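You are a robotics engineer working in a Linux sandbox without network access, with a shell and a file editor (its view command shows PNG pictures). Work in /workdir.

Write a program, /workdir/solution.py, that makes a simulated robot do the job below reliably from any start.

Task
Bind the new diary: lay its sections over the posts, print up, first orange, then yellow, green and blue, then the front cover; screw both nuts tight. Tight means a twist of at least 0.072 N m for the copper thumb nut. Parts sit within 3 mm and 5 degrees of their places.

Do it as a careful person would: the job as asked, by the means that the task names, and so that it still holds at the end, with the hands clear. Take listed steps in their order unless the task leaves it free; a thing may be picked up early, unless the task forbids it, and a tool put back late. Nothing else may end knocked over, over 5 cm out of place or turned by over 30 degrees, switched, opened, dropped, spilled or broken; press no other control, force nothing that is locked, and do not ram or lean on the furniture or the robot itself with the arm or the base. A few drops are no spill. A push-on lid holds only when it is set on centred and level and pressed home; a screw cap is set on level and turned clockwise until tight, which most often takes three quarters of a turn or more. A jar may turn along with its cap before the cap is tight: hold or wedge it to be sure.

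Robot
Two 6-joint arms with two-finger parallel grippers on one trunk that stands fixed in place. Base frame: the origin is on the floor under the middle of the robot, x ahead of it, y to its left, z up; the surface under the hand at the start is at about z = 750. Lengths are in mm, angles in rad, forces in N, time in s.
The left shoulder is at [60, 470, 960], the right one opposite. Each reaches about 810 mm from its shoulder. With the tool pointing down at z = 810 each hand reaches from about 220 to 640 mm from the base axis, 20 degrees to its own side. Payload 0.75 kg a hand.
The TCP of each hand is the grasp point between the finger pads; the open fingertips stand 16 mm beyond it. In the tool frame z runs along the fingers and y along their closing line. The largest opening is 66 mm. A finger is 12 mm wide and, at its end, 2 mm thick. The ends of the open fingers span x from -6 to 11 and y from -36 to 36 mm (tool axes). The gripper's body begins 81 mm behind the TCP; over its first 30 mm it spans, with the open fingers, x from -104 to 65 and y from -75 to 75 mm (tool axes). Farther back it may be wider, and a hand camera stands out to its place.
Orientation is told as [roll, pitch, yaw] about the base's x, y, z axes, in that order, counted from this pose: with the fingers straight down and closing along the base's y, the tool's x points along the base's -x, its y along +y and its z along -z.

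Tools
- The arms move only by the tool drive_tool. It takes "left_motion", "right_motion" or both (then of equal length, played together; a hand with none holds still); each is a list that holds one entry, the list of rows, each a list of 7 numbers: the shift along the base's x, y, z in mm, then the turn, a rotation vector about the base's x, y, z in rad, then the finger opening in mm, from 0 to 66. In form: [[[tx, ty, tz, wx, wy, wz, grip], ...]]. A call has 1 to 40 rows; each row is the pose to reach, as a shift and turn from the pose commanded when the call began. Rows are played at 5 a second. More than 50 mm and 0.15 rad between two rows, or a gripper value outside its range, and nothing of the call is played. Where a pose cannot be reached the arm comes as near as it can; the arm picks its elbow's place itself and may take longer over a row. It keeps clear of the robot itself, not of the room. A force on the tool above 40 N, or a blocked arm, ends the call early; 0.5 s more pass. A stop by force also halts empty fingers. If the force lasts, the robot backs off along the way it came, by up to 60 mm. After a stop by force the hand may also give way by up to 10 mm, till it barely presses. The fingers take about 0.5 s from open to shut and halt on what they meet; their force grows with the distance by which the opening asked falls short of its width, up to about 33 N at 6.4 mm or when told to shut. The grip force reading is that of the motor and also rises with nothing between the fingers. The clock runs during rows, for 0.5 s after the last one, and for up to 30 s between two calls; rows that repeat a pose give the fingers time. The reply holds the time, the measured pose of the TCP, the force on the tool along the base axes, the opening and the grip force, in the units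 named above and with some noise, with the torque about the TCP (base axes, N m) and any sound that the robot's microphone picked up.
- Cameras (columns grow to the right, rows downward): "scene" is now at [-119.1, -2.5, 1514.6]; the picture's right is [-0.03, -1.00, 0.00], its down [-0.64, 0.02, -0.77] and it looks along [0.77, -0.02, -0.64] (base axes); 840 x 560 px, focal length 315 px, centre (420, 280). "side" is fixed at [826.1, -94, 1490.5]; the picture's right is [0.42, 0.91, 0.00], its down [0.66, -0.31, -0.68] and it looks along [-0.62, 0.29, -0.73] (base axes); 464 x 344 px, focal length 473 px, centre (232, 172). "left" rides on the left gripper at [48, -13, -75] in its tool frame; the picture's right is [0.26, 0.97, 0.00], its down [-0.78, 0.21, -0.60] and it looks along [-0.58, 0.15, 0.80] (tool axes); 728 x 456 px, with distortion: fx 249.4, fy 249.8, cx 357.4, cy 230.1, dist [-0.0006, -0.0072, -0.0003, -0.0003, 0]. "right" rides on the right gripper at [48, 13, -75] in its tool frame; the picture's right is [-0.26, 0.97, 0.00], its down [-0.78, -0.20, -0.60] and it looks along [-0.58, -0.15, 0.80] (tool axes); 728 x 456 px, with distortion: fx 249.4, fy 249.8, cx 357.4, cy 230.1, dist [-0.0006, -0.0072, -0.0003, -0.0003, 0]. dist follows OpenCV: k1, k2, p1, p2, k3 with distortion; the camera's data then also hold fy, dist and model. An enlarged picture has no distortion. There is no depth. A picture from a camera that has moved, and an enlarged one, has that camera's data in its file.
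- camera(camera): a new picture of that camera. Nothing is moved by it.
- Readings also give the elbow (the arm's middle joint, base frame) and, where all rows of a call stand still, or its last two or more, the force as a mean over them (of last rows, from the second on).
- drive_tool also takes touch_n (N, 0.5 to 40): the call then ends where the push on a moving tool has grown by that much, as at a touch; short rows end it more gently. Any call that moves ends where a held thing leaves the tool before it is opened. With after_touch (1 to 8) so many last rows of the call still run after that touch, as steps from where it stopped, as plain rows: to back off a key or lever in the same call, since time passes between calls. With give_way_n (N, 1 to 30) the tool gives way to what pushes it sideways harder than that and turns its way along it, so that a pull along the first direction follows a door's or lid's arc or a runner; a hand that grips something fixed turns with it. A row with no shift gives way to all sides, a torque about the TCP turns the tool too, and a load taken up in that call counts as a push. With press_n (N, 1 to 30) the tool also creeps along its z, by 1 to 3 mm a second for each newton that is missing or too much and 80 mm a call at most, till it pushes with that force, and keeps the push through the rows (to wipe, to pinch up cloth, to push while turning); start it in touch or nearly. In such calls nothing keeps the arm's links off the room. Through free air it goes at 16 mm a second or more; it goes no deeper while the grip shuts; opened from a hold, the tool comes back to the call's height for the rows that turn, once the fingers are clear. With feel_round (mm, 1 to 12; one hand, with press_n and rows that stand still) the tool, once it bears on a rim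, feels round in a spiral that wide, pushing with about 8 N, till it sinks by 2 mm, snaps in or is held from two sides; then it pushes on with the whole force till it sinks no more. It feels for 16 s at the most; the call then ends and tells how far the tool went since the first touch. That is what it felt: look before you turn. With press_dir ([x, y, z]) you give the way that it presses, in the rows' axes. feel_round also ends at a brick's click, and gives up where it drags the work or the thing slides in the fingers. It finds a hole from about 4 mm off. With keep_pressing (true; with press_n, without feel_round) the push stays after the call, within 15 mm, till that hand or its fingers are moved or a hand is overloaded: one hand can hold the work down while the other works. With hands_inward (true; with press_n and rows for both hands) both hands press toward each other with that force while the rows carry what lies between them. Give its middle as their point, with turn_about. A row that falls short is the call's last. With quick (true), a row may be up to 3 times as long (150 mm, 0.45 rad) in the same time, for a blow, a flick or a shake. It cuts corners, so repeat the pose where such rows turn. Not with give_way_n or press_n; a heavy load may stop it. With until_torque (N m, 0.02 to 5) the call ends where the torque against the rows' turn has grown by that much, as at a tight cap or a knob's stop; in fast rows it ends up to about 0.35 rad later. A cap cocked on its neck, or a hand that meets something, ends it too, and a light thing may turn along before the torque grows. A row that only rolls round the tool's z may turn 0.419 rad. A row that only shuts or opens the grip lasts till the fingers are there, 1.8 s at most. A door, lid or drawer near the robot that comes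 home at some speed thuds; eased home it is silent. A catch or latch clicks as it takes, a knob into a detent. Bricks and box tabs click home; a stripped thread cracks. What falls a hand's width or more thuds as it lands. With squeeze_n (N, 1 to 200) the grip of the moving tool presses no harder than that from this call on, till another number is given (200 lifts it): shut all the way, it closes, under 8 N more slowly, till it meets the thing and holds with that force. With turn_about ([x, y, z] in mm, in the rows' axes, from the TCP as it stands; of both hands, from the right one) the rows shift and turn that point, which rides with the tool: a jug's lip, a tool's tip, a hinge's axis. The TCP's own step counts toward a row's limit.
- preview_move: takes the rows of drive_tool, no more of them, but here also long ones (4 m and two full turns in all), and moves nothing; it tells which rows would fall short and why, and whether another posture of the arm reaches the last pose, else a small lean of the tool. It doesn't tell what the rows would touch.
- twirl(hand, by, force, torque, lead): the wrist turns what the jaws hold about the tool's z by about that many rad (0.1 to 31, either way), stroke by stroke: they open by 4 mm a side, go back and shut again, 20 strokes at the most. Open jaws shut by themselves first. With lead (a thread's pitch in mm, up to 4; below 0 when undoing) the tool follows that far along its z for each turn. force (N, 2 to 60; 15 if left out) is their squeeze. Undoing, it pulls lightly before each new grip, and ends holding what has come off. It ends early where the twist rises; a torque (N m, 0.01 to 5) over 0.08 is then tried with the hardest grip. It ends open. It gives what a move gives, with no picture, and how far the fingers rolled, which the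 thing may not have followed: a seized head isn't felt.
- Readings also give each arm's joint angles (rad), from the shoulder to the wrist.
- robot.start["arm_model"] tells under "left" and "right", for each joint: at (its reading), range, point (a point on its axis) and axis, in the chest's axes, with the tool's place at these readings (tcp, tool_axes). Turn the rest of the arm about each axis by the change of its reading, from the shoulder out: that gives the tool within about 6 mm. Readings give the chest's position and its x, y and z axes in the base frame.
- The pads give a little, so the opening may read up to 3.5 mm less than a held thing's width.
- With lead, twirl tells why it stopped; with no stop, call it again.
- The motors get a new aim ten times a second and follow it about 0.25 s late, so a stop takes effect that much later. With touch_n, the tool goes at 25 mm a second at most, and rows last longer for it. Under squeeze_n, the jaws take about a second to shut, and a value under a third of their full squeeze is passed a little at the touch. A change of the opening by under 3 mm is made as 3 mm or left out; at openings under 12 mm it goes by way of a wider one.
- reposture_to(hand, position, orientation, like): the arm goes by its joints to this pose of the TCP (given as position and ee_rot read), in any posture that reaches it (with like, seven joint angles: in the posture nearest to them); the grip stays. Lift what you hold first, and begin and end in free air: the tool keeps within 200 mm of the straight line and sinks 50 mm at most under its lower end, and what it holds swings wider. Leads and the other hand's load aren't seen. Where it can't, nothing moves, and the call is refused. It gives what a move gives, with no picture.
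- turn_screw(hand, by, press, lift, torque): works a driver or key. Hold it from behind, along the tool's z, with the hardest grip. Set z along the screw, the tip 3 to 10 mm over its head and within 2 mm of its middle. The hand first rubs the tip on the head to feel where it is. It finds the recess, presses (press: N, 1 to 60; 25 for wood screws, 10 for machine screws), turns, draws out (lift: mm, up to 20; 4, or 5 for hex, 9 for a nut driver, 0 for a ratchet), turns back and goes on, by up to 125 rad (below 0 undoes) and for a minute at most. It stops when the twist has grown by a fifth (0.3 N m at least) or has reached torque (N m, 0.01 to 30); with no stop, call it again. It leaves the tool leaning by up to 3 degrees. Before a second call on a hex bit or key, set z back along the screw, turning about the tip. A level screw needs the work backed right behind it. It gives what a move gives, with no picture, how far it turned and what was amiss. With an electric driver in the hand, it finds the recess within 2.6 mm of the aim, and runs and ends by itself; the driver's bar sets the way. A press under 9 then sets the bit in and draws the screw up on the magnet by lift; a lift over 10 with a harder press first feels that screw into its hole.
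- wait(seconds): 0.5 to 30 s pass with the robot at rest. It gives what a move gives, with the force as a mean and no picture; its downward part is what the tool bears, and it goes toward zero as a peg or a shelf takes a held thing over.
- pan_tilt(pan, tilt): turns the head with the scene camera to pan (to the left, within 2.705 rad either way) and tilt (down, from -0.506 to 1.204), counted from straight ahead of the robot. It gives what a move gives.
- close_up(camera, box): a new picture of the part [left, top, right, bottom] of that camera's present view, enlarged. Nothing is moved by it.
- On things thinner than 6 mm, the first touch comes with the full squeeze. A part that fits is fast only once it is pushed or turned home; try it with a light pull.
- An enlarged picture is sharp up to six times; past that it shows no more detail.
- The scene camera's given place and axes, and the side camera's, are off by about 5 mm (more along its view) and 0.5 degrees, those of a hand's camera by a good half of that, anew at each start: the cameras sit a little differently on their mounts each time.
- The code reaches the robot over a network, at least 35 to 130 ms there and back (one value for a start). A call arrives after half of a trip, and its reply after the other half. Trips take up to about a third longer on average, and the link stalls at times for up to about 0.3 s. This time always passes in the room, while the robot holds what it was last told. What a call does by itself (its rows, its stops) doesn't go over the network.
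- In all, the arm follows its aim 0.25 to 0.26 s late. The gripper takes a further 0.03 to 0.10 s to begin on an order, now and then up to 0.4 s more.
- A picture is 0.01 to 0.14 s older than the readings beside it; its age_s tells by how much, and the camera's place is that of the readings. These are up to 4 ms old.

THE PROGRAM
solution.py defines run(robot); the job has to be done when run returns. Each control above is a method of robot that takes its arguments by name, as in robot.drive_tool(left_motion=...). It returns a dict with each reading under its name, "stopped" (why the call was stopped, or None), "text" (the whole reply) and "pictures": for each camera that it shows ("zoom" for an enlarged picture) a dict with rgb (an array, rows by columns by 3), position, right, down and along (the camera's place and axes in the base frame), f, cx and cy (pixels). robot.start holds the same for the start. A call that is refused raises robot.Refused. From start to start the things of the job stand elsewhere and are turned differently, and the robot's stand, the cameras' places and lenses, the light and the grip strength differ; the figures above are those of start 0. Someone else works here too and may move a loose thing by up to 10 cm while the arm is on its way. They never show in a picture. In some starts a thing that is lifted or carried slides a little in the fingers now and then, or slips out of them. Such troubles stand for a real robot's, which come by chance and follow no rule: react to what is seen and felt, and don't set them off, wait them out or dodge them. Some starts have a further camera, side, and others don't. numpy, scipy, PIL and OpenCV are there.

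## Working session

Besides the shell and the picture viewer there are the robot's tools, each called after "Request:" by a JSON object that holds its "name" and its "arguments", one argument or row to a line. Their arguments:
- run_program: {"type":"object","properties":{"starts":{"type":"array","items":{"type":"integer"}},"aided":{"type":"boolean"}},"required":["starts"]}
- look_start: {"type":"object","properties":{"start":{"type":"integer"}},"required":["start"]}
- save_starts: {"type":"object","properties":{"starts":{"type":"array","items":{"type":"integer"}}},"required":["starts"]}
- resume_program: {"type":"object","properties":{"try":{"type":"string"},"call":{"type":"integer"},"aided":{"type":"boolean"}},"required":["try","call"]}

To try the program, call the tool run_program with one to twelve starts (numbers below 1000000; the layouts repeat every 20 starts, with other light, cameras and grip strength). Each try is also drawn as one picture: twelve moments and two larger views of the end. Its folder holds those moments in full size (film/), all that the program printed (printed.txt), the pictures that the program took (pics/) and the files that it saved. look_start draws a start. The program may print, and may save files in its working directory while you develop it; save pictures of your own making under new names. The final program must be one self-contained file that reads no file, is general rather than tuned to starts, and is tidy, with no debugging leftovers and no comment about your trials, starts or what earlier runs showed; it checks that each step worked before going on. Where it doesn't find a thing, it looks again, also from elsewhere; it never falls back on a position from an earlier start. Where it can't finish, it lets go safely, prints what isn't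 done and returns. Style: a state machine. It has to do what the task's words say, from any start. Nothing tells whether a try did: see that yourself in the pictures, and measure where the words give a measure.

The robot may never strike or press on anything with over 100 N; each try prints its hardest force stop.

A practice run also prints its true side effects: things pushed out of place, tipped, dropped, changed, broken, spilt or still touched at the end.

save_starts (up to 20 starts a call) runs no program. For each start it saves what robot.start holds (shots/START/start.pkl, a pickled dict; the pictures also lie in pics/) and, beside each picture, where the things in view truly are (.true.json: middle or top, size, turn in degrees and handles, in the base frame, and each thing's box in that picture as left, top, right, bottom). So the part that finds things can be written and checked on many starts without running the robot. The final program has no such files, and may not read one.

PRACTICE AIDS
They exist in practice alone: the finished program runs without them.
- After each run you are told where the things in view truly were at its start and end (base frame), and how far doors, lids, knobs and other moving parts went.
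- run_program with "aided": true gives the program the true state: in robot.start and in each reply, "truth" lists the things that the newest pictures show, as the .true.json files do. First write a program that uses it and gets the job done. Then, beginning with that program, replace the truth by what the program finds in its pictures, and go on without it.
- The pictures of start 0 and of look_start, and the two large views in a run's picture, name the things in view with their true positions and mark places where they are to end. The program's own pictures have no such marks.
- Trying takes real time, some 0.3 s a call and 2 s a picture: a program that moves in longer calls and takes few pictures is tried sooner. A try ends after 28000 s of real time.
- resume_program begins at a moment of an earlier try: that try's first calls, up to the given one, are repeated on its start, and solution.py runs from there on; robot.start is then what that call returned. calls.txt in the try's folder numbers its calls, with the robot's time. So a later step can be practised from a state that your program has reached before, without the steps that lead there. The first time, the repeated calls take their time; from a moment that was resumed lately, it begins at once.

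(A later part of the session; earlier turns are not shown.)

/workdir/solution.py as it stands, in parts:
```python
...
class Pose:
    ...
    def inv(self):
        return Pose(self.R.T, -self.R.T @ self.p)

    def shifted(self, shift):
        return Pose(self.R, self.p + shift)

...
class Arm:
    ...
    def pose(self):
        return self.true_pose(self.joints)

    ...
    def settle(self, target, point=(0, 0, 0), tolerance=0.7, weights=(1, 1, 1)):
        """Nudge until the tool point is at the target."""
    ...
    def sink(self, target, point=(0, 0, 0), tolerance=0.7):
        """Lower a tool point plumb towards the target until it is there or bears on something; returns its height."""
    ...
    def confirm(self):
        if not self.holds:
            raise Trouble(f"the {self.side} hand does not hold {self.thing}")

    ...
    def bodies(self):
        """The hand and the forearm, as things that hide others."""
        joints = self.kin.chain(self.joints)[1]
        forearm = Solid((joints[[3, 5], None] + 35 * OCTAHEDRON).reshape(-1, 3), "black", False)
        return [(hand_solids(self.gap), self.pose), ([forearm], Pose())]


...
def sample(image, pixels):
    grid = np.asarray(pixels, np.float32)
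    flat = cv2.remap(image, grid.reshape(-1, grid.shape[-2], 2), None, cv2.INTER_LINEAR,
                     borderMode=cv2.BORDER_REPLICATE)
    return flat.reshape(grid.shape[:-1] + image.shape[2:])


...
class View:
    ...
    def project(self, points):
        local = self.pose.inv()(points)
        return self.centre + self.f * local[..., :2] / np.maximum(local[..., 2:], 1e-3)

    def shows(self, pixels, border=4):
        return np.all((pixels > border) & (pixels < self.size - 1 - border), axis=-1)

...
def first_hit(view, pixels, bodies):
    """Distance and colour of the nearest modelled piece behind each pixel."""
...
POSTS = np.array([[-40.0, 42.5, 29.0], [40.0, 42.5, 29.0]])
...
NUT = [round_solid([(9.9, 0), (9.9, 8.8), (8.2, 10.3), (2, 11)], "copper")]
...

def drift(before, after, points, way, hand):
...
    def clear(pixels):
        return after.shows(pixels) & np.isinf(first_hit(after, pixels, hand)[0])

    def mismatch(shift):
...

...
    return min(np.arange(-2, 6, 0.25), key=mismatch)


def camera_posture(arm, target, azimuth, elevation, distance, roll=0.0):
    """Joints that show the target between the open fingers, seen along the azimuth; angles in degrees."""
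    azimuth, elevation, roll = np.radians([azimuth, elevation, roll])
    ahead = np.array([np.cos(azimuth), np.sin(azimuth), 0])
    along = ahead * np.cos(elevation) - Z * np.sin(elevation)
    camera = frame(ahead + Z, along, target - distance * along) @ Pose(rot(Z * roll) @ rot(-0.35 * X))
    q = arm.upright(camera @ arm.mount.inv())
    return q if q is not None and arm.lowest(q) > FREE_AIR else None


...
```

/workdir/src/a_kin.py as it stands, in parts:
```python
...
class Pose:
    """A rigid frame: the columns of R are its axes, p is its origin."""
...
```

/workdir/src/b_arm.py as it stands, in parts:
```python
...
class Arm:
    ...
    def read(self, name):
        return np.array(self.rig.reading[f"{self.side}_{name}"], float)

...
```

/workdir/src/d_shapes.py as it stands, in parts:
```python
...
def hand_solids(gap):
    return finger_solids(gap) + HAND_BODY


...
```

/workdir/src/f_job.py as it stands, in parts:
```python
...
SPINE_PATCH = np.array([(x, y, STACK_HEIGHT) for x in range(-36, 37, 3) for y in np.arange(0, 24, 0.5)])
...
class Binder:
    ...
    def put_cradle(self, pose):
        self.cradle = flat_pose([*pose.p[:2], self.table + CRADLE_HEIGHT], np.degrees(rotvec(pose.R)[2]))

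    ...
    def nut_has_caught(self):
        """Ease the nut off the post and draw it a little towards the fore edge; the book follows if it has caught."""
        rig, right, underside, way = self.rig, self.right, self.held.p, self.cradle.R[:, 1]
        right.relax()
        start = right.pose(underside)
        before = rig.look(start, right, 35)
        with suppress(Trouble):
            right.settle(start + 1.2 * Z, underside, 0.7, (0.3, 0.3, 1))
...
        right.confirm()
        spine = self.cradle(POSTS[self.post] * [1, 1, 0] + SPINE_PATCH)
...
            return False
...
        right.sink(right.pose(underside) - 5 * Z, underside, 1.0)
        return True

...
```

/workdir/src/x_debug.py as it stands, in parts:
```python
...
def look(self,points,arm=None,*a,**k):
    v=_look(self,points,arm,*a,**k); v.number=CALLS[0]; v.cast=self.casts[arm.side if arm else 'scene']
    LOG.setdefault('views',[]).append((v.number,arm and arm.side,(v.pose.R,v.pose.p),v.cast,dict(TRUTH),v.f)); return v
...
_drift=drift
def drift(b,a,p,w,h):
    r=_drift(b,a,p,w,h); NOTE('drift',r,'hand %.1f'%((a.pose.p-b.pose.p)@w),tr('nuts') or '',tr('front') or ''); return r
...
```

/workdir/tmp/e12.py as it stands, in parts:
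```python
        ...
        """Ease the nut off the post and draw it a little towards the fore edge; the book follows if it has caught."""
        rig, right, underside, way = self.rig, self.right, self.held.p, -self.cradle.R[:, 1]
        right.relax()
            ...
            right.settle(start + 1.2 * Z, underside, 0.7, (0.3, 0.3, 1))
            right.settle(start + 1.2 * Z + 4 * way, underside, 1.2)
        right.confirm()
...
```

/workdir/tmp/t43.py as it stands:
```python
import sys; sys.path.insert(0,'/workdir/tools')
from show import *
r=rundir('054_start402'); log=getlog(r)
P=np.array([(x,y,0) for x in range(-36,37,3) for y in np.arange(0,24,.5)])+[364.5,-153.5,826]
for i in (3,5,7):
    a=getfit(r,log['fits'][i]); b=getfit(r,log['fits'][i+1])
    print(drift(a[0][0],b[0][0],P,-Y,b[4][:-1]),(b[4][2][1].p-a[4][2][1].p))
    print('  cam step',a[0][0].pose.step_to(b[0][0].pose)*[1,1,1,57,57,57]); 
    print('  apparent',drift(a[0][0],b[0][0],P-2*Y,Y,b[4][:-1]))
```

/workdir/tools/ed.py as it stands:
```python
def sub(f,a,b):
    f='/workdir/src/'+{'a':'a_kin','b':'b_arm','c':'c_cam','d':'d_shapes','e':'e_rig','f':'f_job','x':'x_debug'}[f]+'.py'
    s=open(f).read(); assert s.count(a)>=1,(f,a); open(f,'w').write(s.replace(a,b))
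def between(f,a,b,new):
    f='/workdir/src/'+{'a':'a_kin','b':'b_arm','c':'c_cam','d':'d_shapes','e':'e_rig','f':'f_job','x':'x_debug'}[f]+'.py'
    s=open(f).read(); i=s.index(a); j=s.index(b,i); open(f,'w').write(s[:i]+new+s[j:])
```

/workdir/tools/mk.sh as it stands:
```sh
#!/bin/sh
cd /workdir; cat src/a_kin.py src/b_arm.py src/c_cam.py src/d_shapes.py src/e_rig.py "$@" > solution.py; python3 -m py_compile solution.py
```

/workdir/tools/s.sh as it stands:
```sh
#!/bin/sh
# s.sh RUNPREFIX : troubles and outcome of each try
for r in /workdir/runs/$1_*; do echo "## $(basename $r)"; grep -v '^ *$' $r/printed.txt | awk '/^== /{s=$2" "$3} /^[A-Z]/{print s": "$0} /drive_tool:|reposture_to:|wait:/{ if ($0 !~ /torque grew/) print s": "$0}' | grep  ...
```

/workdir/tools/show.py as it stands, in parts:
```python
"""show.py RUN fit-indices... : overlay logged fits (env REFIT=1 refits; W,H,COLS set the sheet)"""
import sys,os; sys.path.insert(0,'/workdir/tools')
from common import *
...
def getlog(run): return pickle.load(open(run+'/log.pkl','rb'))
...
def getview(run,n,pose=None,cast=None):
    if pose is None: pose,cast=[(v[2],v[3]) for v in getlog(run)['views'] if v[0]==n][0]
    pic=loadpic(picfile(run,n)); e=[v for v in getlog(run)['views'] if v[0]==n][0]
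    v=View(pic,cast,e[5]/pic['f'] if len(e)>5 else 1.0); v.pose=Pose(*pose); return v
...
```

```bash
cd /workdir && cat > tmp/e13.py <<'EOF'
from ed import *
between('e','def drift(','def camera_posture(','''def drift(before, after, points, way, hand):
    """How far a surface with these points seems to have moved along the way between two views from a hand."""
    def clear(pixels):
        return after.shows(pixels) & np.isinf(first_hit(after, pixels, hand)[0])

    def mismatch(shift):
        pixels = after.project(points + shift * way)
        return np.abs(sample(after.light, pixels) - old)[clear(pixels)].mean()

    points = points[clear(after.project(points))]
    old = sample(before.light, before.project((before.pose @ after.pose.inv())(points)))
    return min(np.arange(-2, 6, 0.25), key=mismatch)


''')
between('f','            right.settle(start + 1.2 * Z + 4 * way','        right.sink(right.pose(underside) - 5','''            right.settle(start + 1.2 * Z - 4.5 * way, underside, 1.2)
        right.confirm()
        spine = self.cradle(POSTS[self.post] * [1, 1, 0] + SPINE_PATCH)
        after = rig.look(right.pose(underside), right, 35)
        if drift(before, after, spine, way, [*right.bodies(), (NUT, right.pose @ self.held)]) > 1.3:
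            return False
        self.put_cradle(self.cradle.shifted(right.pose(underside) - self.cradle(POSTS[self.post])))
''')
sub('f','self.held.p, -self.cradle.R[:, 1]','self.held.p, self.cradle.R[:, 1]')
EOF
PYTHONPATH=tools python3 tmp/e13.py && sed -i 's/a\[0\]\[0\].pose=b\[0\]\[0\].pose//' tmp/t43.py && python3 tmp/t43.py | grep app; tools/mk.sh src/f_job.py src/x_debug.py; cp -r src tmp/keep/src_v10; python3 -m pyflakes solution.py 2>/dev/null | head -5
```

```text
  apparent 2.5
  apparent 3.0
  apparent 0.0
```

Request:
{"name": "run_program", "arguments": {
  "starts": [411,416,417,420,421,422,423,424,425,426]
}}

```text
start 411: the program ran to its end; ended at 1848 s after 929 calls; force stops 1, the hardest at 51 N; side effects: none; picture: runs/055_start411/film.png
truly, at the start (base frame, mm): orange diary section middle [312.0, 67.0, 810.0], turned -92.0 degrees; yellow diary section middle [316.0, 181.0, 810.0], turned -92.0 degrees; green diary section middle [311.0, 29.0, 810.0], turned -92.0 degrees; blue diary section middle [315.0, 143.0, 810.0], turned -92.0 degrees; front cover middle [314.0, 105.0, 812.0], turned 88.0 degrees; copper thumb nut middle [321.0, -34.0, 755.0], turned -41.0 degrees; copper thumb nut middle [250.0, -42.0, 755.0], turned 155.0 degrees; back cover middle [305.0, -147.0, 816.0], turned -90.0 degrees; binding cradle middle [305.0, -146.0, 776.0], turned -90.0 degrees; january card middle [474.0, -205.0, 750.0], turned -98.0 degrees; letter sorter middle [314.0, 105.0, 770.0], turned -92.0 degrees; swatch card middle [482.0, -75.0, 750.0], turned -79.0 degrees; ink pad lid middle [484.0, 150.0, 765.0], turned to -0.0 degrees (shut 0.0, open 175.0); ink pad middle [485.0, 150.0, 756.0], turned -90.0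 degrees; rubber stamp middle [510.0, 40.0, 781.0], turned -59.0 degrees; pencil middle [455.0, -420.0, 754.0], turned -87.0 degrees
truly, at the end (base frame, mm): orange diary section middle [303.0, -155.0, 805.0], turned -90.0 degrees; yellow diary section middle [304.0, -155.0, 810.0], turned -90.0 degrees; green diary section middle [304.0, -155.0, 815.0], turned -89.0 degrees; blue diary section middle [304.0, -155.0, 820.0], turned -89.0 degrees; front cover middle [304.0, -156.0, 824.0], turned -89.0 degrees; copper thumb nut middle [342.0, -114.0, 831.0], turned -117.0 degrees; copper thumb nut middle [262.0, -115.0, 831.0], turned -103.0 degrees; red travel brush middle [277.0, 398.0, 811.0], turned -90.0 degrees; blue travel brush middle [333.0, 398.0, 811.0], turned -90.0 degrees; brush holder middle [305.0, 398.0, 753.0], turned -90.0 degrees; mixing dish middle [285.0, 503.0, 748.0], turned -90.0 degrees; steel water pot middle [420.0, 463.0, 757.0], turned -90.0 degrees; water pot lid middle [420.0, 388.0, 745.0], turned -90.0 degrees; pencil middle [455.0, -420.0, 754.0], turned -87.0 degrees; steel water pot middle [495.0, 463.0, 757.0], turned -90.0 degrees; water pot lid middle [495.0, 388.0, 745.0], turned -90.0 degrees
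truly, parts that move: ink pad lid turns from 0 (shut) to 175 (open) degrees: -0 at the start, -0 to -0 on the way, -0 at the end; paint tin lid turns from 0 (shut) to 115 (open) degrees: -0 at the start, -0 to -0 on the way, -0 at the end

start 416: the program ran to its end; ended at 1562 s after 831 calls; force stops 0; side effects: none; picture: runs/055_start416/film.png
truly, at the start (base frame, mm): orange diary section middle [475.0, 74.0, 810.0], turned -84.0 degrees; yellow diary section middle [462.0, 188.0, 810.0], turned -84.0 degrees; green diary section middle [479.0, 37.0, 810.0], turned -84.0 degrees; blue diary section middle [466.0, 150.0, 810.0], turned -84.0 degrees; front cover middle [470.0, 112.0, 812.0], turned 96.0 degrees; copper thumb nut middle [364.0, 131.0, 755.0], turned -9.0 degrees; copper thumb nut middle [501.0, -46.0, 755.0], turned -24.0 degrees; back cover middle [455.0, -147.0, 816.0], turned -90.0 degrees; binding cradle middle [455.0, -146.0, 776.0], turned -90.0 degrees; letter sorter middle [470.0, 112.0, 770.0], turned -84.0 degrees; red travel brush middle [427.0, 398.0, 811.0], turned -90.0 degrees; blue travel brush middle [483.0, 398.0, 811.0], turned -90.0 degrees; january card middle [624.0, -205.0, 750.0], turned -98.0 degrees; swatch card middle [632.0, -75.0, 750.0], turned -79.0 degrees; ink pad lid middle [634.0, 150.0, 765.0], turned to -0.0 degrees (shut 0.0, open 175.0); brush holder middle [455.0, 398.0, 753.0], turned -90.0 degrees
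truly, at the end (base frame, mm): orange diary section middle [450.0, -153.0, 805.0], turned -89.0 degrees; yellow diary section middle [450.0, -153.0, 810.0], turned -89.0 degrees; green diary section middle [450.0, -153.0, 815.0], turned -89.0 degrees; blue diary section middle [450.0, -153.0, 820.0], turned -88.0 degrees; front cover middle [449.0, -155.0, 824.0], turned -89.0 degrees; copper thumb nut middle [409.0, -113.0, 831.0], turned 147.0 degrees; copper thumb nut middle [489.0, -112.0, 831.0], turned 170.0 degrees; red travel brush middle [427.0, 398.0, 811.0], turned -90.0 degrees; blue travel brush middle [483.0, 398.0, 811.0], turned -90.0 degrees; mixing dish middle [435.0, 503.0, 748.0], turned -90.0 degrees; brush holder middle [455.0, 398.0, 753.0], turned -90.0 degrees; back cover middle [450.0, -155.0, 816.0], turned -89.0 degrees; steel water pot middle [570.0, 463.0, 757.0], turned -90.0 degrees; water pot lid middle [570.0, 388.0, 745.0], turned -90.0 degrees; binding cradle middle [450.0, -154.0, 776.0], turned -89.0 degrees; pencil middle [605.0, -420.0, 754.0], turned -87.0 degrees
truly, parts that move: ink pad lid turns from 0 (shut) to 175 (open) degrees: -0 at the start, -0 to -0 on the way, -0 at the end; paint tin lid turns from 0 (shut) to 115 (open) degrees: -0 at the start, -0 to -0 on the way, -0 at the end

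start 417: the program ran to its end; ended at 1643 s after 823 calls; force stops 0; side effects: none; picture: runs/055_start417/film.png
truly, at the start (base frame, mm): orange diary section middle [381.0, 30.0, 810.0], turned -110.0 degrees; yellow diary section middle [419.0, 137.0, 810.0], turned -110.0 degrees; green diary section middle [368.0, -6.0, 810.0], turned -110.0 degrees; blue diary section middle [407.0, 101.0, 810.0], turned -110.0 degrees; front cover middle [394.0, 66.0, 812.0], turned 70.0 degrees; copper thumb nut middle [495.0, -93.0, 755.0], turned 19.0 degrees; copper thumb nut middle [547.0, 12.0, 755.0], turned -107.0 degrees; letter sorter middle [394.0, 66.0, 770.0], turned -110.0 degrees; red travel brush middle [377.0, 348.0, 811.0], turned -90.0 degrees; blue travel brush middle [433.0, 348.0, 811.0], turned -90.0 degrees; back cover middle [405.0, -197.0, 816.0], turned -90.0 degrees; brush holder middle [405.0, 348.0, 753.0], turned -90.0 degrees; binding cradle middle [405.0, -196.0, 776.0], turned -90.0 degrees; ink pad lid middle [584.0, 100.0, 765.0], turned to -0.0 degrees (shut 0.0, open 175.0); ink pad middle [585.0, 100.0, 756.0], turned -90.0 degrees; water pot lid middle [520.0, 338.0, 745.0], turned -90.0 degrees
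truly, at the end (base frame, mm): orange diary section middle [394.0, -211.0, 805.0], turned -87.0 degrees; yellow diary section middle [394.0, -211.0, 810.0], turned -87.0 degrees; green diary section middle [394.0, -211.0, 815.0], turned -87.0 degrees; blue diary section middle [394.0, -211.0, 820.0], turned -86.0 degrees; front cover middle [394.0, -213.0, 824.0], turned -86.0 degrees; copper thumb nut middle [431.0, -168.0, 831.0], turned -91.0 degrees; copper thumb nut middle [351.0, -173.0, 831.0], turned 28.0 degrees; red travel brush middle [377.0, 348.0, 811.0], turned -90.0 degrees; blue travel brush middle [433.0, 348.0, 811.0], turned -90.0 degrees; mixing dish middle [385.0, 453.0, 748.0], turned -90.0 degrees; brush holder middle [405.0, 348.0, 753.0], turned -90.0 degrees; back cover middle [394.0, -213.0, 816.0], turned -86.0 degrees; binding cradle middle [393.0, -212.0, 776.0], turned -86.0 degrees; steel water pot middle [520.0, 413.0, 757.0], turned -90.0 degrees; water pot lid middle [520.0, 338.0, 745.0], turned -90.0 degrees; pencil middle [555.0, -470.0, 754.0], turned -87.0 degrees
truly, parts that move: ink pad lid turns from 0 (shut) to 175 (open) degrees: -0 at the start, -0 to -0 on the way, -0 at the end; paint tin lid turns from 0 (shut) to 115 (open) degrees: -0 at the start, -0 to -0 on the way, -0 at the end

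start 420: the program ran to its end; ended at 1676 s after 842 calls; force stops 0; side effects: none; picture: runs/055_start420/film.png
truly, at the start (base frame, mm): orange diary section middle [389.0, 193.0, 810.0], turned -93.0 degrees; yellow diary section middle [394.0, 307.0, 810.0], turned -93.0 degrees; green diary section middle [387.0, 155.0, 810.0], turned -93.0 degrees; blue diary section middle [392.0, 269.0, 810.0], turned -93.0 degrees; front cover middle [390.0, 231.0, 812.0], turned 87.0 degrees; copper thumb nut middle [494.0, 171.0, 755.0], turned -21.0 degrees; copper thumb nut middle [372.0, 65.0, 755.0], turned -143.0 degrees; back cover middle [405.0, -47.0, 816.0], turned -90.0 degrees; binding cradle middle [405.0, -46.0, 776.0], turned -90.0 degrees; january card middle [574.0, -105.0, 750.0], turned -98.0 degrees; letter sorter middle [390.0, 231.0, 770.0], turned -93.0 degrees; swatch card middle [582.0, 25.0, 750.0], turned -79.0 degrees; red travel brush middle [377.0, 498.0, 811.0], turned -90.0 degrees; blue travel brush middle [433.0, 498.0, 811.0], turned -90.0 degrees; rubber stamp middle [610.0, 140.0, 781.0], turned -59.0 degrees; brush holder middle [405.0, 498.0, 753.0], turned -90.0 degrees
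truly, at the end (base frame, mm): orange diary section middle [404.0, -54.0, 805.0], turned -91.0 degrees; yellow diary section middle [403.0, -55.0, 810.0], turned -91.0 degrees; green diary section middle [403.0, -55.0, 815.0], turned -91.0 degrees; blue diary section middle [403.0, -54.0, 820.0], turned -90.0 degrees; front cover middle [404.0, -56.0, 824.0], turned -90.0 degrees; copper thumb nut middle [363.0, -14.0, 831.0], turned -15.0 degrees; copper thumb nut middle [443.0, -14.0, 831.0], turned -49.0 degrees; red travel brush middle [377.0, 498.0, 811.0], turned -90.0 degrees; blue travel brush middle [433.0, 498.0, 811.0], turned -90.0 degrees; brush holder middle [405.0, 498.0, 753.0], turned -90.0 degrees; mixing dish middle [385.0, 603.0, 748.0], turned -90.0 degrees; letter sorter middle [390.0, 231.0, 770.0], turned -93.0 degrees; water pot lid middle [520.0, 488.0, 745.0], turned -90.0 degrees; steel water pot middle [520.0, 563.0, 757.0], turned -90.0 degrees; pencil middle [555.0, -320.0, 754.0], turned -87.0 degrees; water pot lid middle [595.0, 488.0, 745.0], turned -90.0 degrees
truly, parts that move: ink pad lid turns from 0 (shut) to 175 (open) degrees: -0 at the start, -0 to -0 on the way, -0 at the end; paint tin lid turns from 0 (shut) to 115 (open) degrees: -0 at the start, -0 to -0 on the way, -0 at the end

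start 421: the program ran to its end; ended at 1427 s after 725 calls; force stops 0; side effects: none; picture: runs/055_start421/film.png
truly, at the start (base frame, mm): orange diary section middle [455.0, -28.0, 810.0], turned -90.0 degrees; yellow diary section middle [455.0, 86.0, 810.0], turned -90.0 degrees; green diary section middle [455.0, -66.0, 810.0], turned -90.0 degrees; blue diary section middle [455.0, 48.0, 810.0], turned -90.0 degrees; front cover middle [455.0, 10.0, 812.0], turned 90.0 degrees; copper thumb nut middle [524.0, -146.0, 755.0], turned -35.0 degrees; copper thumb nut middle [470.0, -110.0, 755.0], turned 60.0 degrees; letter sorter middle [455.0, 10.0, 770.0], turned -90.0 degrees; red travel brush middle [427.0, 298.0, 811.0], turned -90.0 degrees; back cover middle [455.0, -247.0, 816.0], turned -90.0 degrees; blue travel brush middle [483.0, 298.0, 811.0], turned -90.0 degrees; binding cradle middle [455.0, -246.0, 776.0], turned -90.0 degrees; brush holder middle [455.0, 298.0, 753.0], turned -90.0 degrees; ink pad lid middle [634.0, 50.0, 765.0], turned to -0.0 degrees (shut 0.0, open 175.0); ink pad middle [635.0, 50.0, 756.0], turned -90.0 degrees; water pot lid middle [570.0, 288.0, 745.0], turned -90.0 degrees
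truly, at the end (base frame, mm): orange diary section middle [454.0, -249.0, 805.0], turned -89.0 degrees; yellow diary section middle [454.0, -249.0, 810.0], turned -89.0 degrees; green diary section middle [454.0, -249.0, 815.0], turned -89.0 degrees; blue diary section middle [454.0, -249.0, 820.0], turned -88.0 degrees; front cover middle [454.0, -251.0, 824.0], turned -89.0 degrees; copper thumb nut middle [413.0, -209.0, 831.0], turned -162.0 degrees; copper thumb nut middle [493.0, -207.0, 831.0], turned 115.0 degrees; red travel brush middle [427.0, 298.0, 811.0], turned -90.0 degrees; mixing dish middle [435.0, 403.0, 748.0], turned -90.0 degrees; back cover middle [454.0, -251.0, 816.0], turned -89.0 degrees; blue travel brush middle [483.0, 298.0, 811.0], turned -90.0 degrees; brush holder middle [455.0, 298.0, 753.0], turned -90.0 degrees; binding cradle middle [454.0, -249.0, 776.0], turned -89.0 degrees; steel water pot middle [570.0, 363.0, 757.0], turned -90.0 degrees; pencil middle [605.0, -520.0, 754.0], turned -87.0 degrees; water pot lid middle [570.0, 288.0, 745.0], turned -90.0 degrees
truly, parts that move: ink pad lid turns from 0 (shut) to 175 (open) degrees: -0 at the start, -0 to -0 on the way, -0 at the end; paint tin lid turns from 0 (shut) to 115 (open) degrees: -0 at the start, -0 to -0 on the way, -0 at the end

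start 422: the program ran to its end; ended at 1484 s after 751 calls; force stops 0; side effects: none; picture: runs/055_start422/film.png
truly, at the start (base frame, mm): orange diary section middle [391.0, 43.0, 810.0], turned -88.0 degrees; yellow diary section middle [388.0, 157.0, 810.0], turned -88.0 degrees; green diary section middle [392.0, 5.0, 810.0], turned -88.0 degrees; blue diary section middle [389.0, 119.0, 810.0], turned -88.0 degrees; front cover middle [390.0, 81.0, 812.0], turned 92.0 degrees; copper thumb nut middle [371.0, -92.0, 755.0], turned 29.0 degrees; copper thumb nut middle [328.0, -67.0, 755.0], turned -160.0 degrees; letter sorter middle [390.0, 81.0, 770.0], turned -88.0 degrees; back cover middle [405.0, -197.0, 816.0], turned -90.0 degrees; binding cradle middle [405.0, -196.0, 776.0], turned -90.0 degrees; red travel brush middle [377.0, 348.0, 811.0], turned -90.0 degrees; blue travel brush middle [433.0, 348.0, 811.0], turned -90.0 degrees; brush holder middle [405.0, 348.0, 753.0], turned -90.0 degrees; ink pad lid middle [584.0, 100.0, 765.0], turned to -0.0 degrees (shut 0.0, open 175.0); ink pad middle [585.0, 100.0, 756.0], turned -90.0 degrees; water pot lid middle [520.0, 338.0, 745.0], turned -90.0 degrees
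truly, at the end (base frame, mm): orange diary section middle [405.0, -197.0, 805.0], turned -90.0 degrees; yellow diary section middle [405.0, -196.0, 810.0], turned -90.0 degrees; green diary section middle [405.0, -196.0, 815.0], turned -90.0 degrees; blue diary section middle [405.0, -196.0, 820.0], turned -90.0 degrees; front cover middle [404.0, -198.0, 824.0], turned -89.0 degrees; copper thumb nut middle [364.0, -156.0, 831.0], turned -89.0 degrees; copper thumb nut middle [444.0, -156.0, 831.0], turned 30.0 degrees; red travel brush middle [377.0, 348.0, 811.0], turned -90.0 degrees; blue travel brush middle [433.0, 348.0, 811.0], turned -90.0 degrees; mixing dish middle [385.0, 453.0, 748.0], turned -90.0 degrees; brush holder middle [405.0, 348.0, 753.0], turned -90.0 degrees; back cover middle [405.0, -198.0, 816.0], turned -90.0 degrees; steel water pot middle [520.0, 413.0, 757.0], turned -90.0 degrees; binding cradle middle [405.0, -198.0, 776.0], turned -89.0 degrees; water pot lid middle [520.0, 338.0, 745.0], turned -90.0 degrees; pencil middle [555.0, -470.0, 754.0], turned -87.0 degrees
truly, parts that move: ink pad lid turns from 0 (shut) to 175 (open) degrees: -0 at the start, -0 to -0 on the way, -0 at the end; paint tin lid turns from 0 (shut) to 115 (open) degrees: -0 at the start, -0 to -0 on the way, -0 at the end

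start 423: the program ran to its end; ended at 1815 s after 898 calls; force stops 0; side effects: none; picture: runs/055_start423/film.png
truly, at the start (base frame, mm): orange diary section middle [376.0, 189.0, 810.0], turned -85.0 degrees; yellow diary section middle [366.0, 303.0, 810.0], turned -85.0 degrees; green diary section middle [380.0, 151.0, 810.0], turned -85.0 degrees; blue diary section middle [369.0, 265.0, 810.0], turned -85.0 degrees; front cover middle [373.0, 227.0, 812.0], turned 95.0 degrees; copper thumb nut middle [549.0, 117.0, 755.0], turned -122.0 degrees; copper thumb nut middle [491.0, 55.0, 755.0], turned 142.0 degrees; back cover middle [405.0, -47.0, 816.0], turned -90.0 degrees; binding cradle middle [405.0, -46.0, 776.0], turned -90.0 degrees; letter sorter middle [373.0, 227.0, 770.0], turned -85.0 degrees; red travel brush middle [377.0, 498.0, 811.0], turned -90.0 degrees; blue travel brush middle [433.0, 498.0, 811.0], turned -90.0 degrees; ink pad lid middle [584.0, 250.0, 765.0], turned to -0.0 degrees (shut 0.0, open 175.0); january card middle [574.0, -105.0, 750.0], turned -98.0 degrees; brush holder middle [405.0, 498.0, 753.0], turned -90.0 degrees; ink pad middle [585.0, 250.0, 756.0], turned -90.0 degrees
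truly, at the end (base frame, mm): orange diary section middle [401.0, -52.0, 805.0], turned -89.0 degrees; yellow diary section middle [401.0, -53.0, 810.0], turned -89.0 degrees; green diary section middle [401.0, -53.0, 815.0], turned -89.0 degrees; blue diary section middle [400.0, -53.0, 820.0], turned -88.0 degrees; front cover middle [400.0, -55.0, 824.0], turned -88.0 degrees; copper thumb nut middle [360.0, -14.0, 831.0], turned -24.0 degrees; copper thumb nut middle [440.0, -12.0, 831.0], turned -6.0 degrees; red travel brush middle [377.0, 498.0, 811.0], turned -90.0 degrees; blue travel brush middle [433.0, 498.0, 811.0], turned -90.0 degrees; brush holder middle [405.0, 498.0, 753.0], turned -90.0 degrees; mixing dish middle [385.0, 603.0, 748.0], turned -90.0 degrees; letter sorter middle [372.0, 228.0, 770.0], turned -85.0 degrees; water pot lid middle [520.0, 488.0, 745.0], turned -90.0 degrees; steel water pot middle [520.0, 563.0, 757.0], turned -90.0 degrees; pencil middle [555.0, -320.0, 754.0], turned -87.0 degrees; water pot lid middle [595.0, 488.0, 745.0], turned -90.0 degrees
truly, parts that move: ink pad lid turns from 0 (shut) to 175 (open) degrees: -0 at the start, -0 to -0 on the way, -0 at the end; paint tin lid turns from 0 (shut) to 115 (open) degrees: -0 at the start, -0 to -0 on the way, -0 at the end

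start 424: the program ran to its end; ended at 2414 s after 1337 calls; force stops 0; side effects: none; picture: runs/055_start424/film.png
truly, at the start (base frame, mm): orange diary section middle [386.0, 109.0, 810.0], turned -87.0 degrees; yellow diary section middle [379.0, 223.0, 810.0], turned -87.0 degrees; green diary section middle [388.0, 71.0, 810.0], turned -87.0 degrees; blue diary section middle [381.0, 185.0, 810.0], turned -87.0 degrees; front cover middle [383.0, 147.0, 812.0], turned 93.0 degrees; copper thumb nut middle [423.0, 17.0, 755.0], turned 22.0 degrees; copper thumb nut middle [474.0, 22.0, 755.0], turned -98.0 degrees; back cover middle [405.0, -97.0, 816.0], turned -90.0 degrees; binding cradle middle [405.0, -96.0, 776.0], turned -90.0 degrees; letter sorter middle [383.0, 147.0, 770.0], turned -87.0 degrees; red travel brush middle [377.0, 448.0, 811.0], turned -90.0 degrees; blue travel brush middle [433.0, 448.0, 811.0], turned -90.0 degrees; swatch card middle [582.0, -25.0, 750.0], turned -79.0 degrees; ink pad lid middle [584.0, 200.0, 765.0], turned to -0.0 degrees (shut 0.0, open 175.0); january card middle [574.0, -155.0, 750.0], turned -98.0 degrees
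truly, at the end (base frame, mm): orange diary section middle [401.0, -106.0, 805.0], turned -94.0 degrees; yellow diary section middle [401.0, -106.0, 810.0], turned -94.0 degrees; green diary section middle [401.0, -106.0, 815.0], turned -94.0 degrees; blue diary section middle [400.0, -106.0, 820.0], turned -94.0 degrees; front cover middle [400.0, -108.0, 824.0], turned -93.0 degrees; copper thumb nut middle [398.0, -65.0, 831.0], turned 37.0 degrees; copper thumb nut middle [442.0, -68.0, 831.0], turned 114.0 degrees; red travel brush middle [377.0, 448.0, 811.0], turned -90.0 degrees; blue travel brush middle [433.0, 448.0, 811.0], turned -90.0 degrees; brush holder middle [405.0, 448.0, 753.0], turned -90.0 degrees; mixing dish middle [385.0, 553.0, 748.0], turned -90.0 degrees; water pot lid middle [520.0, 438.0, 745.0], turned -90.0 degrees; steel water pot middle [520.0, 513.0, 757.0], turned -90.0 degrees; pencil middle [555.0, -370.0, 754.0], turned -87.0 degrees; letter sorter middle [382.0, 149.0, 770.0], turned -88.0 degrees; back cover middle [400.0, -108.0, 816.0], turned -94.0 degrees
truly, parts that move: ink pad lid turns from 0 (shut) to 175 (open) degrees: -0 at the start, -0 to -0 on the way, -0 at the end; paint tin lid turns from 0 (shut) to 115 (open) degrees: -0 at the start, -0 to -0 on the way, -0 at the end

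start 425: the program ran to its end; ended at 1462 s after 744 calls; force stops 0; side effects: bind nut1 on the floor; picture: runs/055_start425/film.png
truly, at the start (base frame, mm): orange diary section middle [455.0, 172.0, 810.0], turned -90.0 degrees; yellow diary section middle [455.0, 286.0, 810.0], turned -90.0 degrees; green diary section middle [455.0, 134.0, 810.0], turned -90.0 degrees; blue diary section middle [455.0, 248.0, 810.0], turned -90.0 degrees; front cover middle [455.0, 210.0, 812.0], turned 90.0 degrees; copper thumb nut middle [348.0, 286.0, 755.0], turned 15.0 degrees; copper thumb nut middle [570.0, 218.0, 755.0], turned 26.0 degrees; back cover middle [455.0, -47.0, 816.0], turned -90.0 degrees; binding cradle middle [455.0, -46.0, 776.0], turned -90.0 degrees; letter sorter middle [455.0, 210.0, 770.0], turned -90.0 degrees; january card middle [624.0, -105.0, 750.0], turned -98.0 degrees; red travel brush middle [427.0, 498.0, 811.0], turned -90.0 degrees; swatch card middle [632.0, 25.0, 750.0], turned -79.0 degrees; blue travel brush middle [483.0, 498.0, 811.0], turned -90.0 degrees
truly, at the end (base frame, mm): 
truly, parts that move: ink pad lid turns from 0 (shut) to 175 (open) degrees: -0 at the start, -0 to -0 on the way, -0 at the end; paint tin lid turns from 0 (shut) to 115 (open) degrees: -0 at the start, -0 to -0 on the way, -0 at the end; heat tool switch slides from 0 (shut) to 10 (open) mm: 0 at the start, 0 to 0 on the way, 0 at the end

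start 426: the program ran to its end; ended at 1756 s after 910 calls; force stops 0; side effects: none; picture: runs/055_start426/film.png
truly, at the start (base frame, mm): orange diary section middle [420.0, 137.0, 810.0], turned -97.0 degrees; yellow diary section middle [434.0, 250.0, 810.0], turned -97.0 degrees; green diary section middle [416.0, 99.0, 810.0], turned -97.0 degrees; blue diary section middle [429.0, 212.0, 810.0], turned -97.0 degrees; front cover middle [425.0, 175.0, 812.0], turned 83.0 degrees; copper thumb nut middle [429.0, 3.0, 755.0], turned -152.0 degrees; copper thumb nut middle [382.0, 34.0, 755.0], turned 89.0 degrees; letter sorter middle [425.0, 175.0, 770.0], turned -97.0 degrees; back cover middle [455.0, -97.0, 816.0], turned -90.0 degrees; red travel brush middle [427.0, 448.0, 811.0], turned -90.0 degrees; binding cradle middle [455.0, -96.0, 776.0], turned -90.0 degrees; blue travel brush middle [483.0, 448.0, 811.0], turned -90.0 degrees; ink pad lid middle [634.0, 200.0, 765.0], turned to -0.0 degrees (shut 0.0, open 175.0); ink pad middle [635.0, 200.0, 756.0], turned -90.0 degrees; brush holder middle [455.0, 448.0, 753.0], turned -90.0 degrees; rubber stamp middle [660.0, 90.0, 781.0], turned -59.0 degrees
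truly, at the end (base frame, mm): orange diary section middle [450.0, -107.0, 805.0], turned -91.0 degrees; yellow diary section middle [450.0, -108.0, 810.0], turned -91.0 degrees; green diary section middle [449.0, -107.0, 815.0], turned -91.0 degrees; blue diary section middle [449.0, -107.0, 820.0], turned -91.0 degrees; front cover middle [449.0, -109.0, 824.0], turned -91.0 degrees; copper thumb nut middle [410.0, -66.0, 831.0], turned 47.0 degrees; copper thumb nut middle [490.0, -67.0, 831.0], turned -25.0 degrees; red travel brush middle [427.0, 448.0, 811.0], turned -90.0 degrees; blue travel brush middle [483.0, 448.0, 811.0], turned -90.0 degrees; brush holder middle [455.0, 448.0, 753.0], turned -90.0 degrees; mixing dish middle [435.0, 553.0, 748.0], turned -90.0 degrees; letter sorter middle [425.0, 175.0, 770.0], turned -97.0 degrees; water pot lid middle [570.0, 438.0, 745.0], turned -90.0 degrees; steel water pot middle [570.0, 513.0, 757.0], turned -90.0 degrees; back cover middle [449.0, -109.0, 816.0], turned -91.0 degrees; pencil middle [605.0, -370.0, 754.0], turned -87.0 degrees
truly, parts that move: ink pad lid turns from 0 (shut) to 175 (open) degrees: -0 at the start, -0 to -0 on the way, -0 at the end; paint tin lid turns from 0 (shut) to 115 (open) degrees: -0 at the start, -0 to -0 on the way, -0 at the end
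```

```bash
cd /workdir && tools/s.sh 055; for r in runs/055_*; do echo $r $(grep -E ' drift | held ' $r/printed.txt | awk '{if($2=="held")printf "h%s ",$(NF-1); else printf "d%s/%s ",$3,$5}'); done
```

```text
## 055_start411
[364] set_nut:    [366] drive_tool: ['stopped in row 14 (right hand): the held thing left the tool; the commanded pose is now the measured one'] stopped in row 14 (right 
[364] set_nut: SET_NUT: the right arm was stopped: stopped in row 14 (right hand): the held thing left the tool; the commanded pose is now the measured one
[607] pass_nut:    [624] drive_tool: ['stopped in row 3 (right hand): the force on the tool passed its limit at 51 N (the readings are from after the stop); the commanded
[607] pass_nut: PASS_NUT: the right arm was stopped: stopped in row 3 (right hand): the force on the tool passed its limit at 51 N (the readings are from after the stop);
[668] pick_nut:    [684] drive_tool: ['stopped in row 5 (right hand): the held thing left the tool; the commanded pose is now the measured one'] stopped in row 5 (right h
[668] pick_nut: PICK_NUT: the right arm was stopped: stopped in row 5 (right hand): the held thing left the tool; the commanded pose is now the measured one
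[928] finish: The diary is bound; the nuts bear 0.12 and 0.17 N m.
## 055_start416
[830] finish: The diary is bound; the nuts bear 0.18 and 0.15 N m.
## 055_start417
[822] finish: The diary is bound; the nuts bear 0.13 and 0.16 N m.
## 055_start420
[842] finish: The diary is bound; the nuts bear 0.15 and 0.17 N m.
## 055_start421
[724] finish: The diary is bound; the nuts bear 0.19 and 0.19 N m.
## 055_start422
[750] finish: The diary is bound; the nuts bear 0.13 and 0.12 N m.
## 055_start423
[400] pick_nut: PICK_NUT: the nut is not where it was expected
[898] finish: The diary is bound; the nuts bear 0.17 and 0.13 N m.
## 055_start424
[424] set_nut: SET_NUT: the nut does not go onto the post
[651] set_nut: SET_NUT: the nut does not go onto the post
[906] set_nut:    [958] drive_tool: ['stopped in row 6 (right hand): the held thing left the tool; the commanded pose is now the measured one'] stopped in row 6 (right ha
[906] set_nut: SET_NUT: the right arm was stopped: stopped in row 6 (right hand): the held thing left the tool; the commanded pose is now the measured one
[1226] find_nut: FIND_NUT: no loose nut was found
[1258] find_nut: FIND_NUT: no loose nut was found
[1297] find_nut: FIND_NUT: no loose nut was found
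[1336] finish: Not done: the near nut is not on its post.
## 055_start425
[620] pass_nut:    [636] drive_tool: ['heard: thud, thud'] None
[638] pick_nut: PICK_NUT: the nut is not where it was expected
[648] find_nut: FIND_NUT: no loose nut was found
[674] find_nut: FIND_NUT: no loose nut was found
[709] find_nut: FIND_NUT: no loose nut was found
[732] slide_cradle: Not done: the near nut is not on its post.
## 055_start426
[394] pick_nut: PICK_NUT: the nut is not where it was expected
[910] finish: The diary is bound; the nuts bear 0.15 and 0.12 N m.
runs/055_start411 h15.9] d['stopped/row dright/was h16.4] h17.5] d0.25/-5.4 d['stopped/row dright/was h14.1] h15.6] d2.5/-4.5 d3.0/-4.6 d0.0/-4.4
runs/055_start416 h17.5] h16.7] d-0.25/-5.8 h17.9] h] d0.75/-4.1
runs/055_start417 h16.2] h17.4] d0.5/-5.4 h17.4] h17.7] d0.5/-4.4
runs/055_start420 h17.1] h18.3] d0.25/-5.1 h16.5] h17.9] d0.25/-4.2
runs/055_start421 h16.4] h18.3] d0.0/-4.3 h18.1] h20.3] d0.5/-4.2
runs/055_start422 h16.6] h16.3] d0.25/-4.6 h16.8] h16.8] d1.0/-4.5
runs/055_start423 h16.4] h16.9] d0.0/-5.0 h16.8] h16.9] d1.0/-4.8
runs/055_start424 h16.6] h16.9] d2.0/-4.6 d3.75/-4.5 d1.5/-3.4 d3.75/-4.3 d3.75/-4.1 d3.0/-3.3 d3.25/-3.5 h19.6] d1.75/-4.0 d3.5/-4.3 d1.5/-3.5 d3.75/-4.0 d3.25/-4.4 d3.75/-5.5 d3.5/-4.4 h] h16.8] d['stopped/row dright/was h15.1] h16.9] d0.0/-4.8
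runs/055_start425 h] h19.9] d0.25/-4.3
runs/055_start426 h17.1] h19.2] d5.0/-5.0 d0.0/-3.7 h16.9] h18.3] d1.0/-3.9
```

```bash
cd /workdir && awk '/^== \[424\]/,/^== \[64[0-9]\]/' runs/055_start424/printed.txt | grep -vE 'caught' | cut -c1-110 | head -44; echo ....; awk '/^== \[906\]/,/^== \[95[0-9]\]/' runs/055_start424/printed.txt | cut -c1-130 | head -14
```

```text
== [424] set_nut t=847
   fit171 sight_held_nut [428] q0.64 n26 d [0.3 0.2 0.2] [-0. -0. -0.]
   [428] held [-0.5 -0.2 16.9] 19.0
   fit172 sight_post [429] q0.79 n15 d [ 0.   0.3 -0. ] [0. 0. 0.]
   fit173 sight_post [429] q0.80 n15 d [ 0.   0.3 -0. ] [0. 0. 0.]
   [430] settle right [ 0.07 -0.49  0.68] calls 0 Fz 1.8
   [441] sink right [0.32 0.11 6.39] calls 11 Fz 2.9
   [450] settle right [-0.6   0.47  0.01] calls 6 Fz -3.5
   [452] settle right [ 0.66  0.12 -0.28] calls 2 Fz -5.1
   [453] drift 2.0 hand -4.6  
   [457] settle right [-0.78 -0.03  0.88] calls 1 Fz 0.4
   [473] sink right [ 0.72 -0.12  7.88] calls 16 Fz 4.5
   [482] settle right [0.72 0.43 0.51] calls 6 Fz -3.0
   [489] settle right [-1.11 -0.88  0.19] calls 7 Fz -2.6
   [490] drift 3.75 hand -4.5  
   [495] settle right [ 0.99  0.78 -0.41] calls 2 Fz -0.3
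   [505] sink right [0.48 0.66 8.19] calls 10 Fz 7.8
   [509] settle right [-0.63 -0.78  0.02] calls 1 Fz -2.5
   [521] settle right [-0.52  0.94  2.29] calls 12 Fz -4.1
   [522] drift 1.5 hand -3.4  
   [525] settle right [-0.75  0.2   0.38] calls 0 Fz -1.0
   [539] sink right [0.89 0.94 8.98] calls 14 Fz 3.5
   [543] settle right [-0.43 -0.69 -0.22] calls 1 Fz -4.3
   [544] settle right [-0.72 -0.38 -0.36] calls 1 Fz -2.8
   [545] drift 3.75 hand -4.3  
   [554] settle right [ 0.24 -0.01 -1.32] calls 6 Fz 0.3
   [566] sink right [ 0.51 -0.52  9.86] calls 12 Fz 6.0
   [570] settle right [-0.26 -0.59 -0.19] calls 1 Fz -2.9
   [572] settle right [-0.32  0.06 -0.16] calls 2 Fz -2.8
   [573] drift 3.75 hand -4.1  
   [577] settle right [-0.15  0.96  0.61] calls 1 Fz -0.8
   [591] sink right [0.32 0.48 9.89] calls 14 Fz 6.8
   [599] settle right [ 0.18  0.08 -0.27] calls 5 Fz 0.0
   [601] settle right [-0.92  0.57 -0.06] calls 2 Fz -2.0
   [602] drift 3.0 hand -3.3  
   [613] settle right [-1.04  0.53 -1.02] calls 8 Fz -3.0
   [630] sink right [-0.2   1.28  9.71] calls 17 Fz 4.5
   [634] settle right [ 0.3   0.29 -0.5 ] calls 1 Fz -2.8
   [642] settle right [-0.45  0.94 -1.16] calls 8 Fz -0.1
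   [643] drift 3.25 hand -3.5  
SET_NUT: the nut does not go onto the post
== [645] recover t=1167
....
== [906] set_nut t=1584
   fit195 sight_held_nut [910] q0.74 n28 d [-0.2  0.1  0.3] [ 0. -0. -0.]
   [910] held [-0.2 -0.1 16.8] 18.7
   fit196 sight_post [911] q0.72 n13 d [-3.7  2.5  0. ] [ 0.  0. -0.]
   fit197 sight_post [911] q0.76 n14 d [-4.2  2.6  0. ] [-0.  0.  0.]
   [913] settle right [-1.04  0.19  0.06] calls 1 Fz -0.7
   [943] sink right [-1.22  0.98  4.93] calls 30 Fz 6.9
   [949] settle right [-0.04 -0.63  0.62] calls 3 Fz -4.6
   [957] settle right [-1.16 -0.1  -0.35] calls 8 Fz -4.8
   [958] drive_tool: ['stopped in row 6 (right hand): the held thing left the tool; the commanded pose is now the measured one'] s
SET_NUT: the right arm was stopped: stopped in row 6 (right hand): the held thing left the tool; the commanded pose is now the mea
== [958] recover t=1666
```

```bash
cd /workdir && grep -n '^== ' runs/055_start425/printed.txt | tail -22 | head -12 | tr '\n' ' '; echo; awk '/^== \[59[0-9]\] pick/,/^== \[64[0-9]\]/' runs/055_start425/printed.txt | cut -c1-170 | head -20; echo ....; awk '/^== \[5[6-9][0-9]\] pick/,/^== \[62[0-9]\]/' runs/055_start411/printed.txt | cut -c1-200 | head -14
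```

```text
267:== [379] pick_nut t=758 273:== [396] pass_nut t=789 275:== [412] pick_nut t=820 283:== [429] set_nut t=856 295:== [472] run_down t=914 348:== [586] tighten t=1156 355:== [602] choose t=1176 356:== [602] find_nut t=1176 358:== [605] pick_nut t=1185 364:== [620] pass_nut t=1214 367:== [638] pick_nut t=1245 371:== [642] recover t=1260 
....
== [590] pick_nut t=1227
   [590] plan right [216.4 -26.  768.2] [-0.27 -0.07 -0.96] [ 313.6 -311.3  768.2] nuts [[213.0, -21.0, 760.0]]
   fit237 sight_nut [593] q0.66 n28 d [-0.   0.3  0. ] [-0. -0. -0.]
   [593] nut at [213.1 -21.1 760.1] 
   [604] sink right [-0.15 -0.37  8.65] calls 10 Fz 10.1
   [605] grasp right 10.0 33.0
== [607] pass_nut t=1262
   [623] sink right [0.85 0.5  7.03] calls 13 Fz 16.7
   [624] drive_tool: ['stopped in row 3 (right hand): the force on the tool passed its limit at 51 N (the readings are from after the stop); the commanded pose is now the measured one'] stopped in row
PASS_NUT: the right arm was stopped: stopped in row 3 (right hand): the force on the tool passed its limit at 51 N (the readings are from after the stop); the commanded pose is now the measured one
== [624] recover t=1295
```

```bash
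cd /workdir && sed -n 358,370p runs/055_start425/printed.txt | cut -c1-170; FULL=1 COLS=3 W=420 H=263 python3 tools/show.py 055_start424 p429 p444 p453 p476 p508 p522
```

```text
== [605] pick_nut t=1185
   [605] plan left [572.1 215.3 765.3] [ 0.  0. -1.] [321.9  48.5 765.3] nuts [[572.0, 215.0, 749.0]]
   fit181 sight_nut [608] q0.74 n34 d [ 2.1  0.2 -0. ] [ 0.  0. -0.]
   [608] nut at [574.2 215.6 749.3] 
   [617] sink left [ 0.92 -0.65  9.42] calls 8 Fz 9.0
   [618] grasp left 18.8 32.3
== [620] pass_nut t=1214
   [635] sink left [ 0.9  -0.83  6.83] calls 13 Fz 7.2
   [636] drive_tool: ['heard: thud, thud'] None
== [638] pick_nut t=1245
   [638] plan right [321.8  47.8 765.3] [ 0.  0. -1.] None nuts [[322.0, 48.0, 749.0]]
   fit182 sight_nut [642] q0.00 n0 d [0. 0. 0.] [0. 0. 0.]
PICK_NUT: the nut is not where it was expected
```

View /workdir/tmp/m.png

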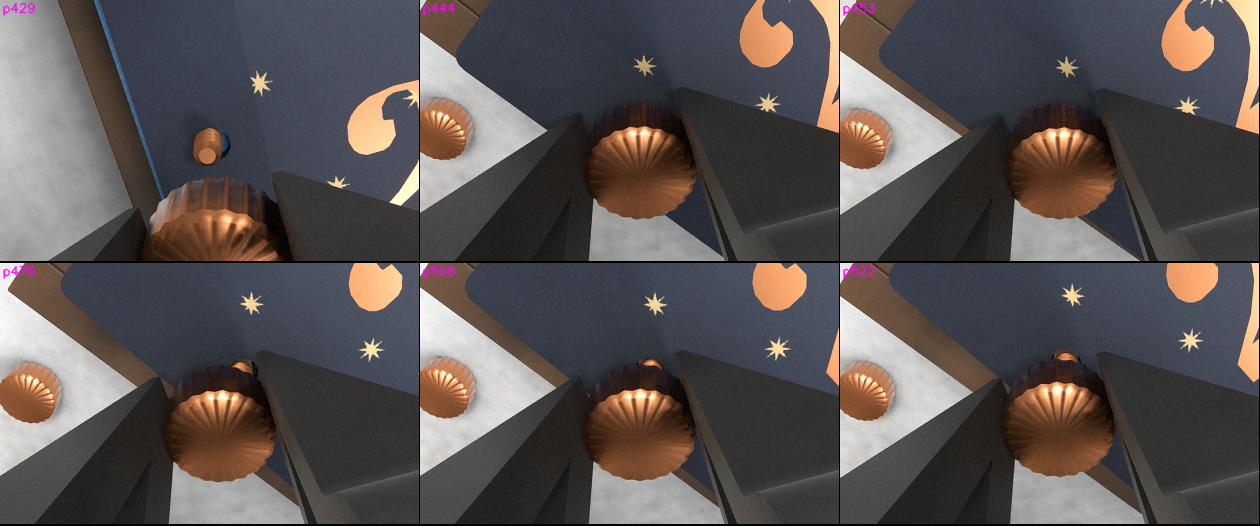

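```bash
cd /workdir && cat > tmp/t44.py <<'EOF'
import sys,re; sys.path.insert(0,'/workdir/tools')
from show import *
from multiprocessing import Pool
G=np.array([(x,y,23) for x in np.arange(-70,70.1,.7) for y in np.arange(-10,48,.7)])
def one(r):
    log=getlog(r); out=[]; ns=[v[0] for v in log['views']]
    for m in re.finditer(r'\[(\d+)\] drift (\S+)',open(r+'/printed.txt').read()):
        n=int(m[1]); a,b=getview(r,ns[ns.index(n)-1]),getview(r,n)
        S=log['snaps'][max(k for k in log['snaps'] if k<n)][1]; cr=Pose(*S[0]['cradle'][1:]); tool=b.pose@Pose(*S[3]['mount'][1:]).inv()
        hand=[(hand_solids(19),tool),(NUT,tool@Pose(*S[0]['held'][1:]))]
        out.append('%s>%s'%(m[2],drift(a,b,cr(G),cr.R[:,1],hand)))
    return r[-3:]+' '+' '.join(out)
with Pool(4) as P:
    for o in P.map(one,sorted(glob.glob('/workdir/runs/%s_*'%sys.argv[1]))): print(o)
EOF
time python3 tmp/t44.py 055; grep -A8 '^== \[958\]' runs/055_start424/printed.txt | grep -v find_cradle | cut -c1-100; grep -A5 'return_to_nut' runs/055_start424/printed.txt | head -7| cut -c1-100; FULL=1 COLS=3 W=420 H=263 python3 tools/show.py 055_start424 p910 p911 p946
```

```text
411 0.25>0.0 2.5>4.0 3.0>4.75 0.0>0.5
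416 -0.25>0.25 0.75>-0.75
417 0.5>0.25 0.5>0.25
420 0.25>0.25 0.25>5.25
421 0.0>0.25 0.5>0.0
422 0.25>0.0 1.0>-2.0
423 0.0>0.0 1.0>0.0
424 2.0>0.0 3.75>5.5 1.5>1.0 3.75>4.5 3.75>3.75 3.0>4.25 3.25>3.75 1.75>0.0 3.5>4.75 1.5>0.25 3.75>4.25 3.25>0.25 3.75>5.25 3.5>4.75 0.0>0.25
425 0.25>0.25
426 5.0>5.75 0.0>0.0 1.0>-1.75
== [958] recover t=1666
   [966] cradle [ 403.4 -103.3  802.9] -1.9 
== [966] choose t=1682
== [966] return_to_nut t=1682
   fit201 sight_nut [970] q0.09 n4 d [-0.2  6.2  0. ] [-0. -0.  0.]
   fit202 sight_post [971] q0.84 n15 d [-0.9 -0.9  0. ] [-0.  0. -0.]
== [966] return_to_nut t=1682
   fit201 sight_nut [970] q0.09 n4 d [-0.2  6.2  0. ] [-0. -0.  0.]
   fit202 sight_post [971] q0.84 n15 d [-0.9 -0.9  0. ] [-0.  0. -0.]
   fit203 sight_post [971] q0.85 n16 d [-0.9 -0.9 -0. ] [-0.  0. -0.]
== [971] find_nut t=1695
   fit204 find_nut [975] q0.97 n13 d [1.7 0.5 0. ] [-0.  0. -0.]
real	0m5.826s
user	0m10.439s
sys	0m0.301s
```

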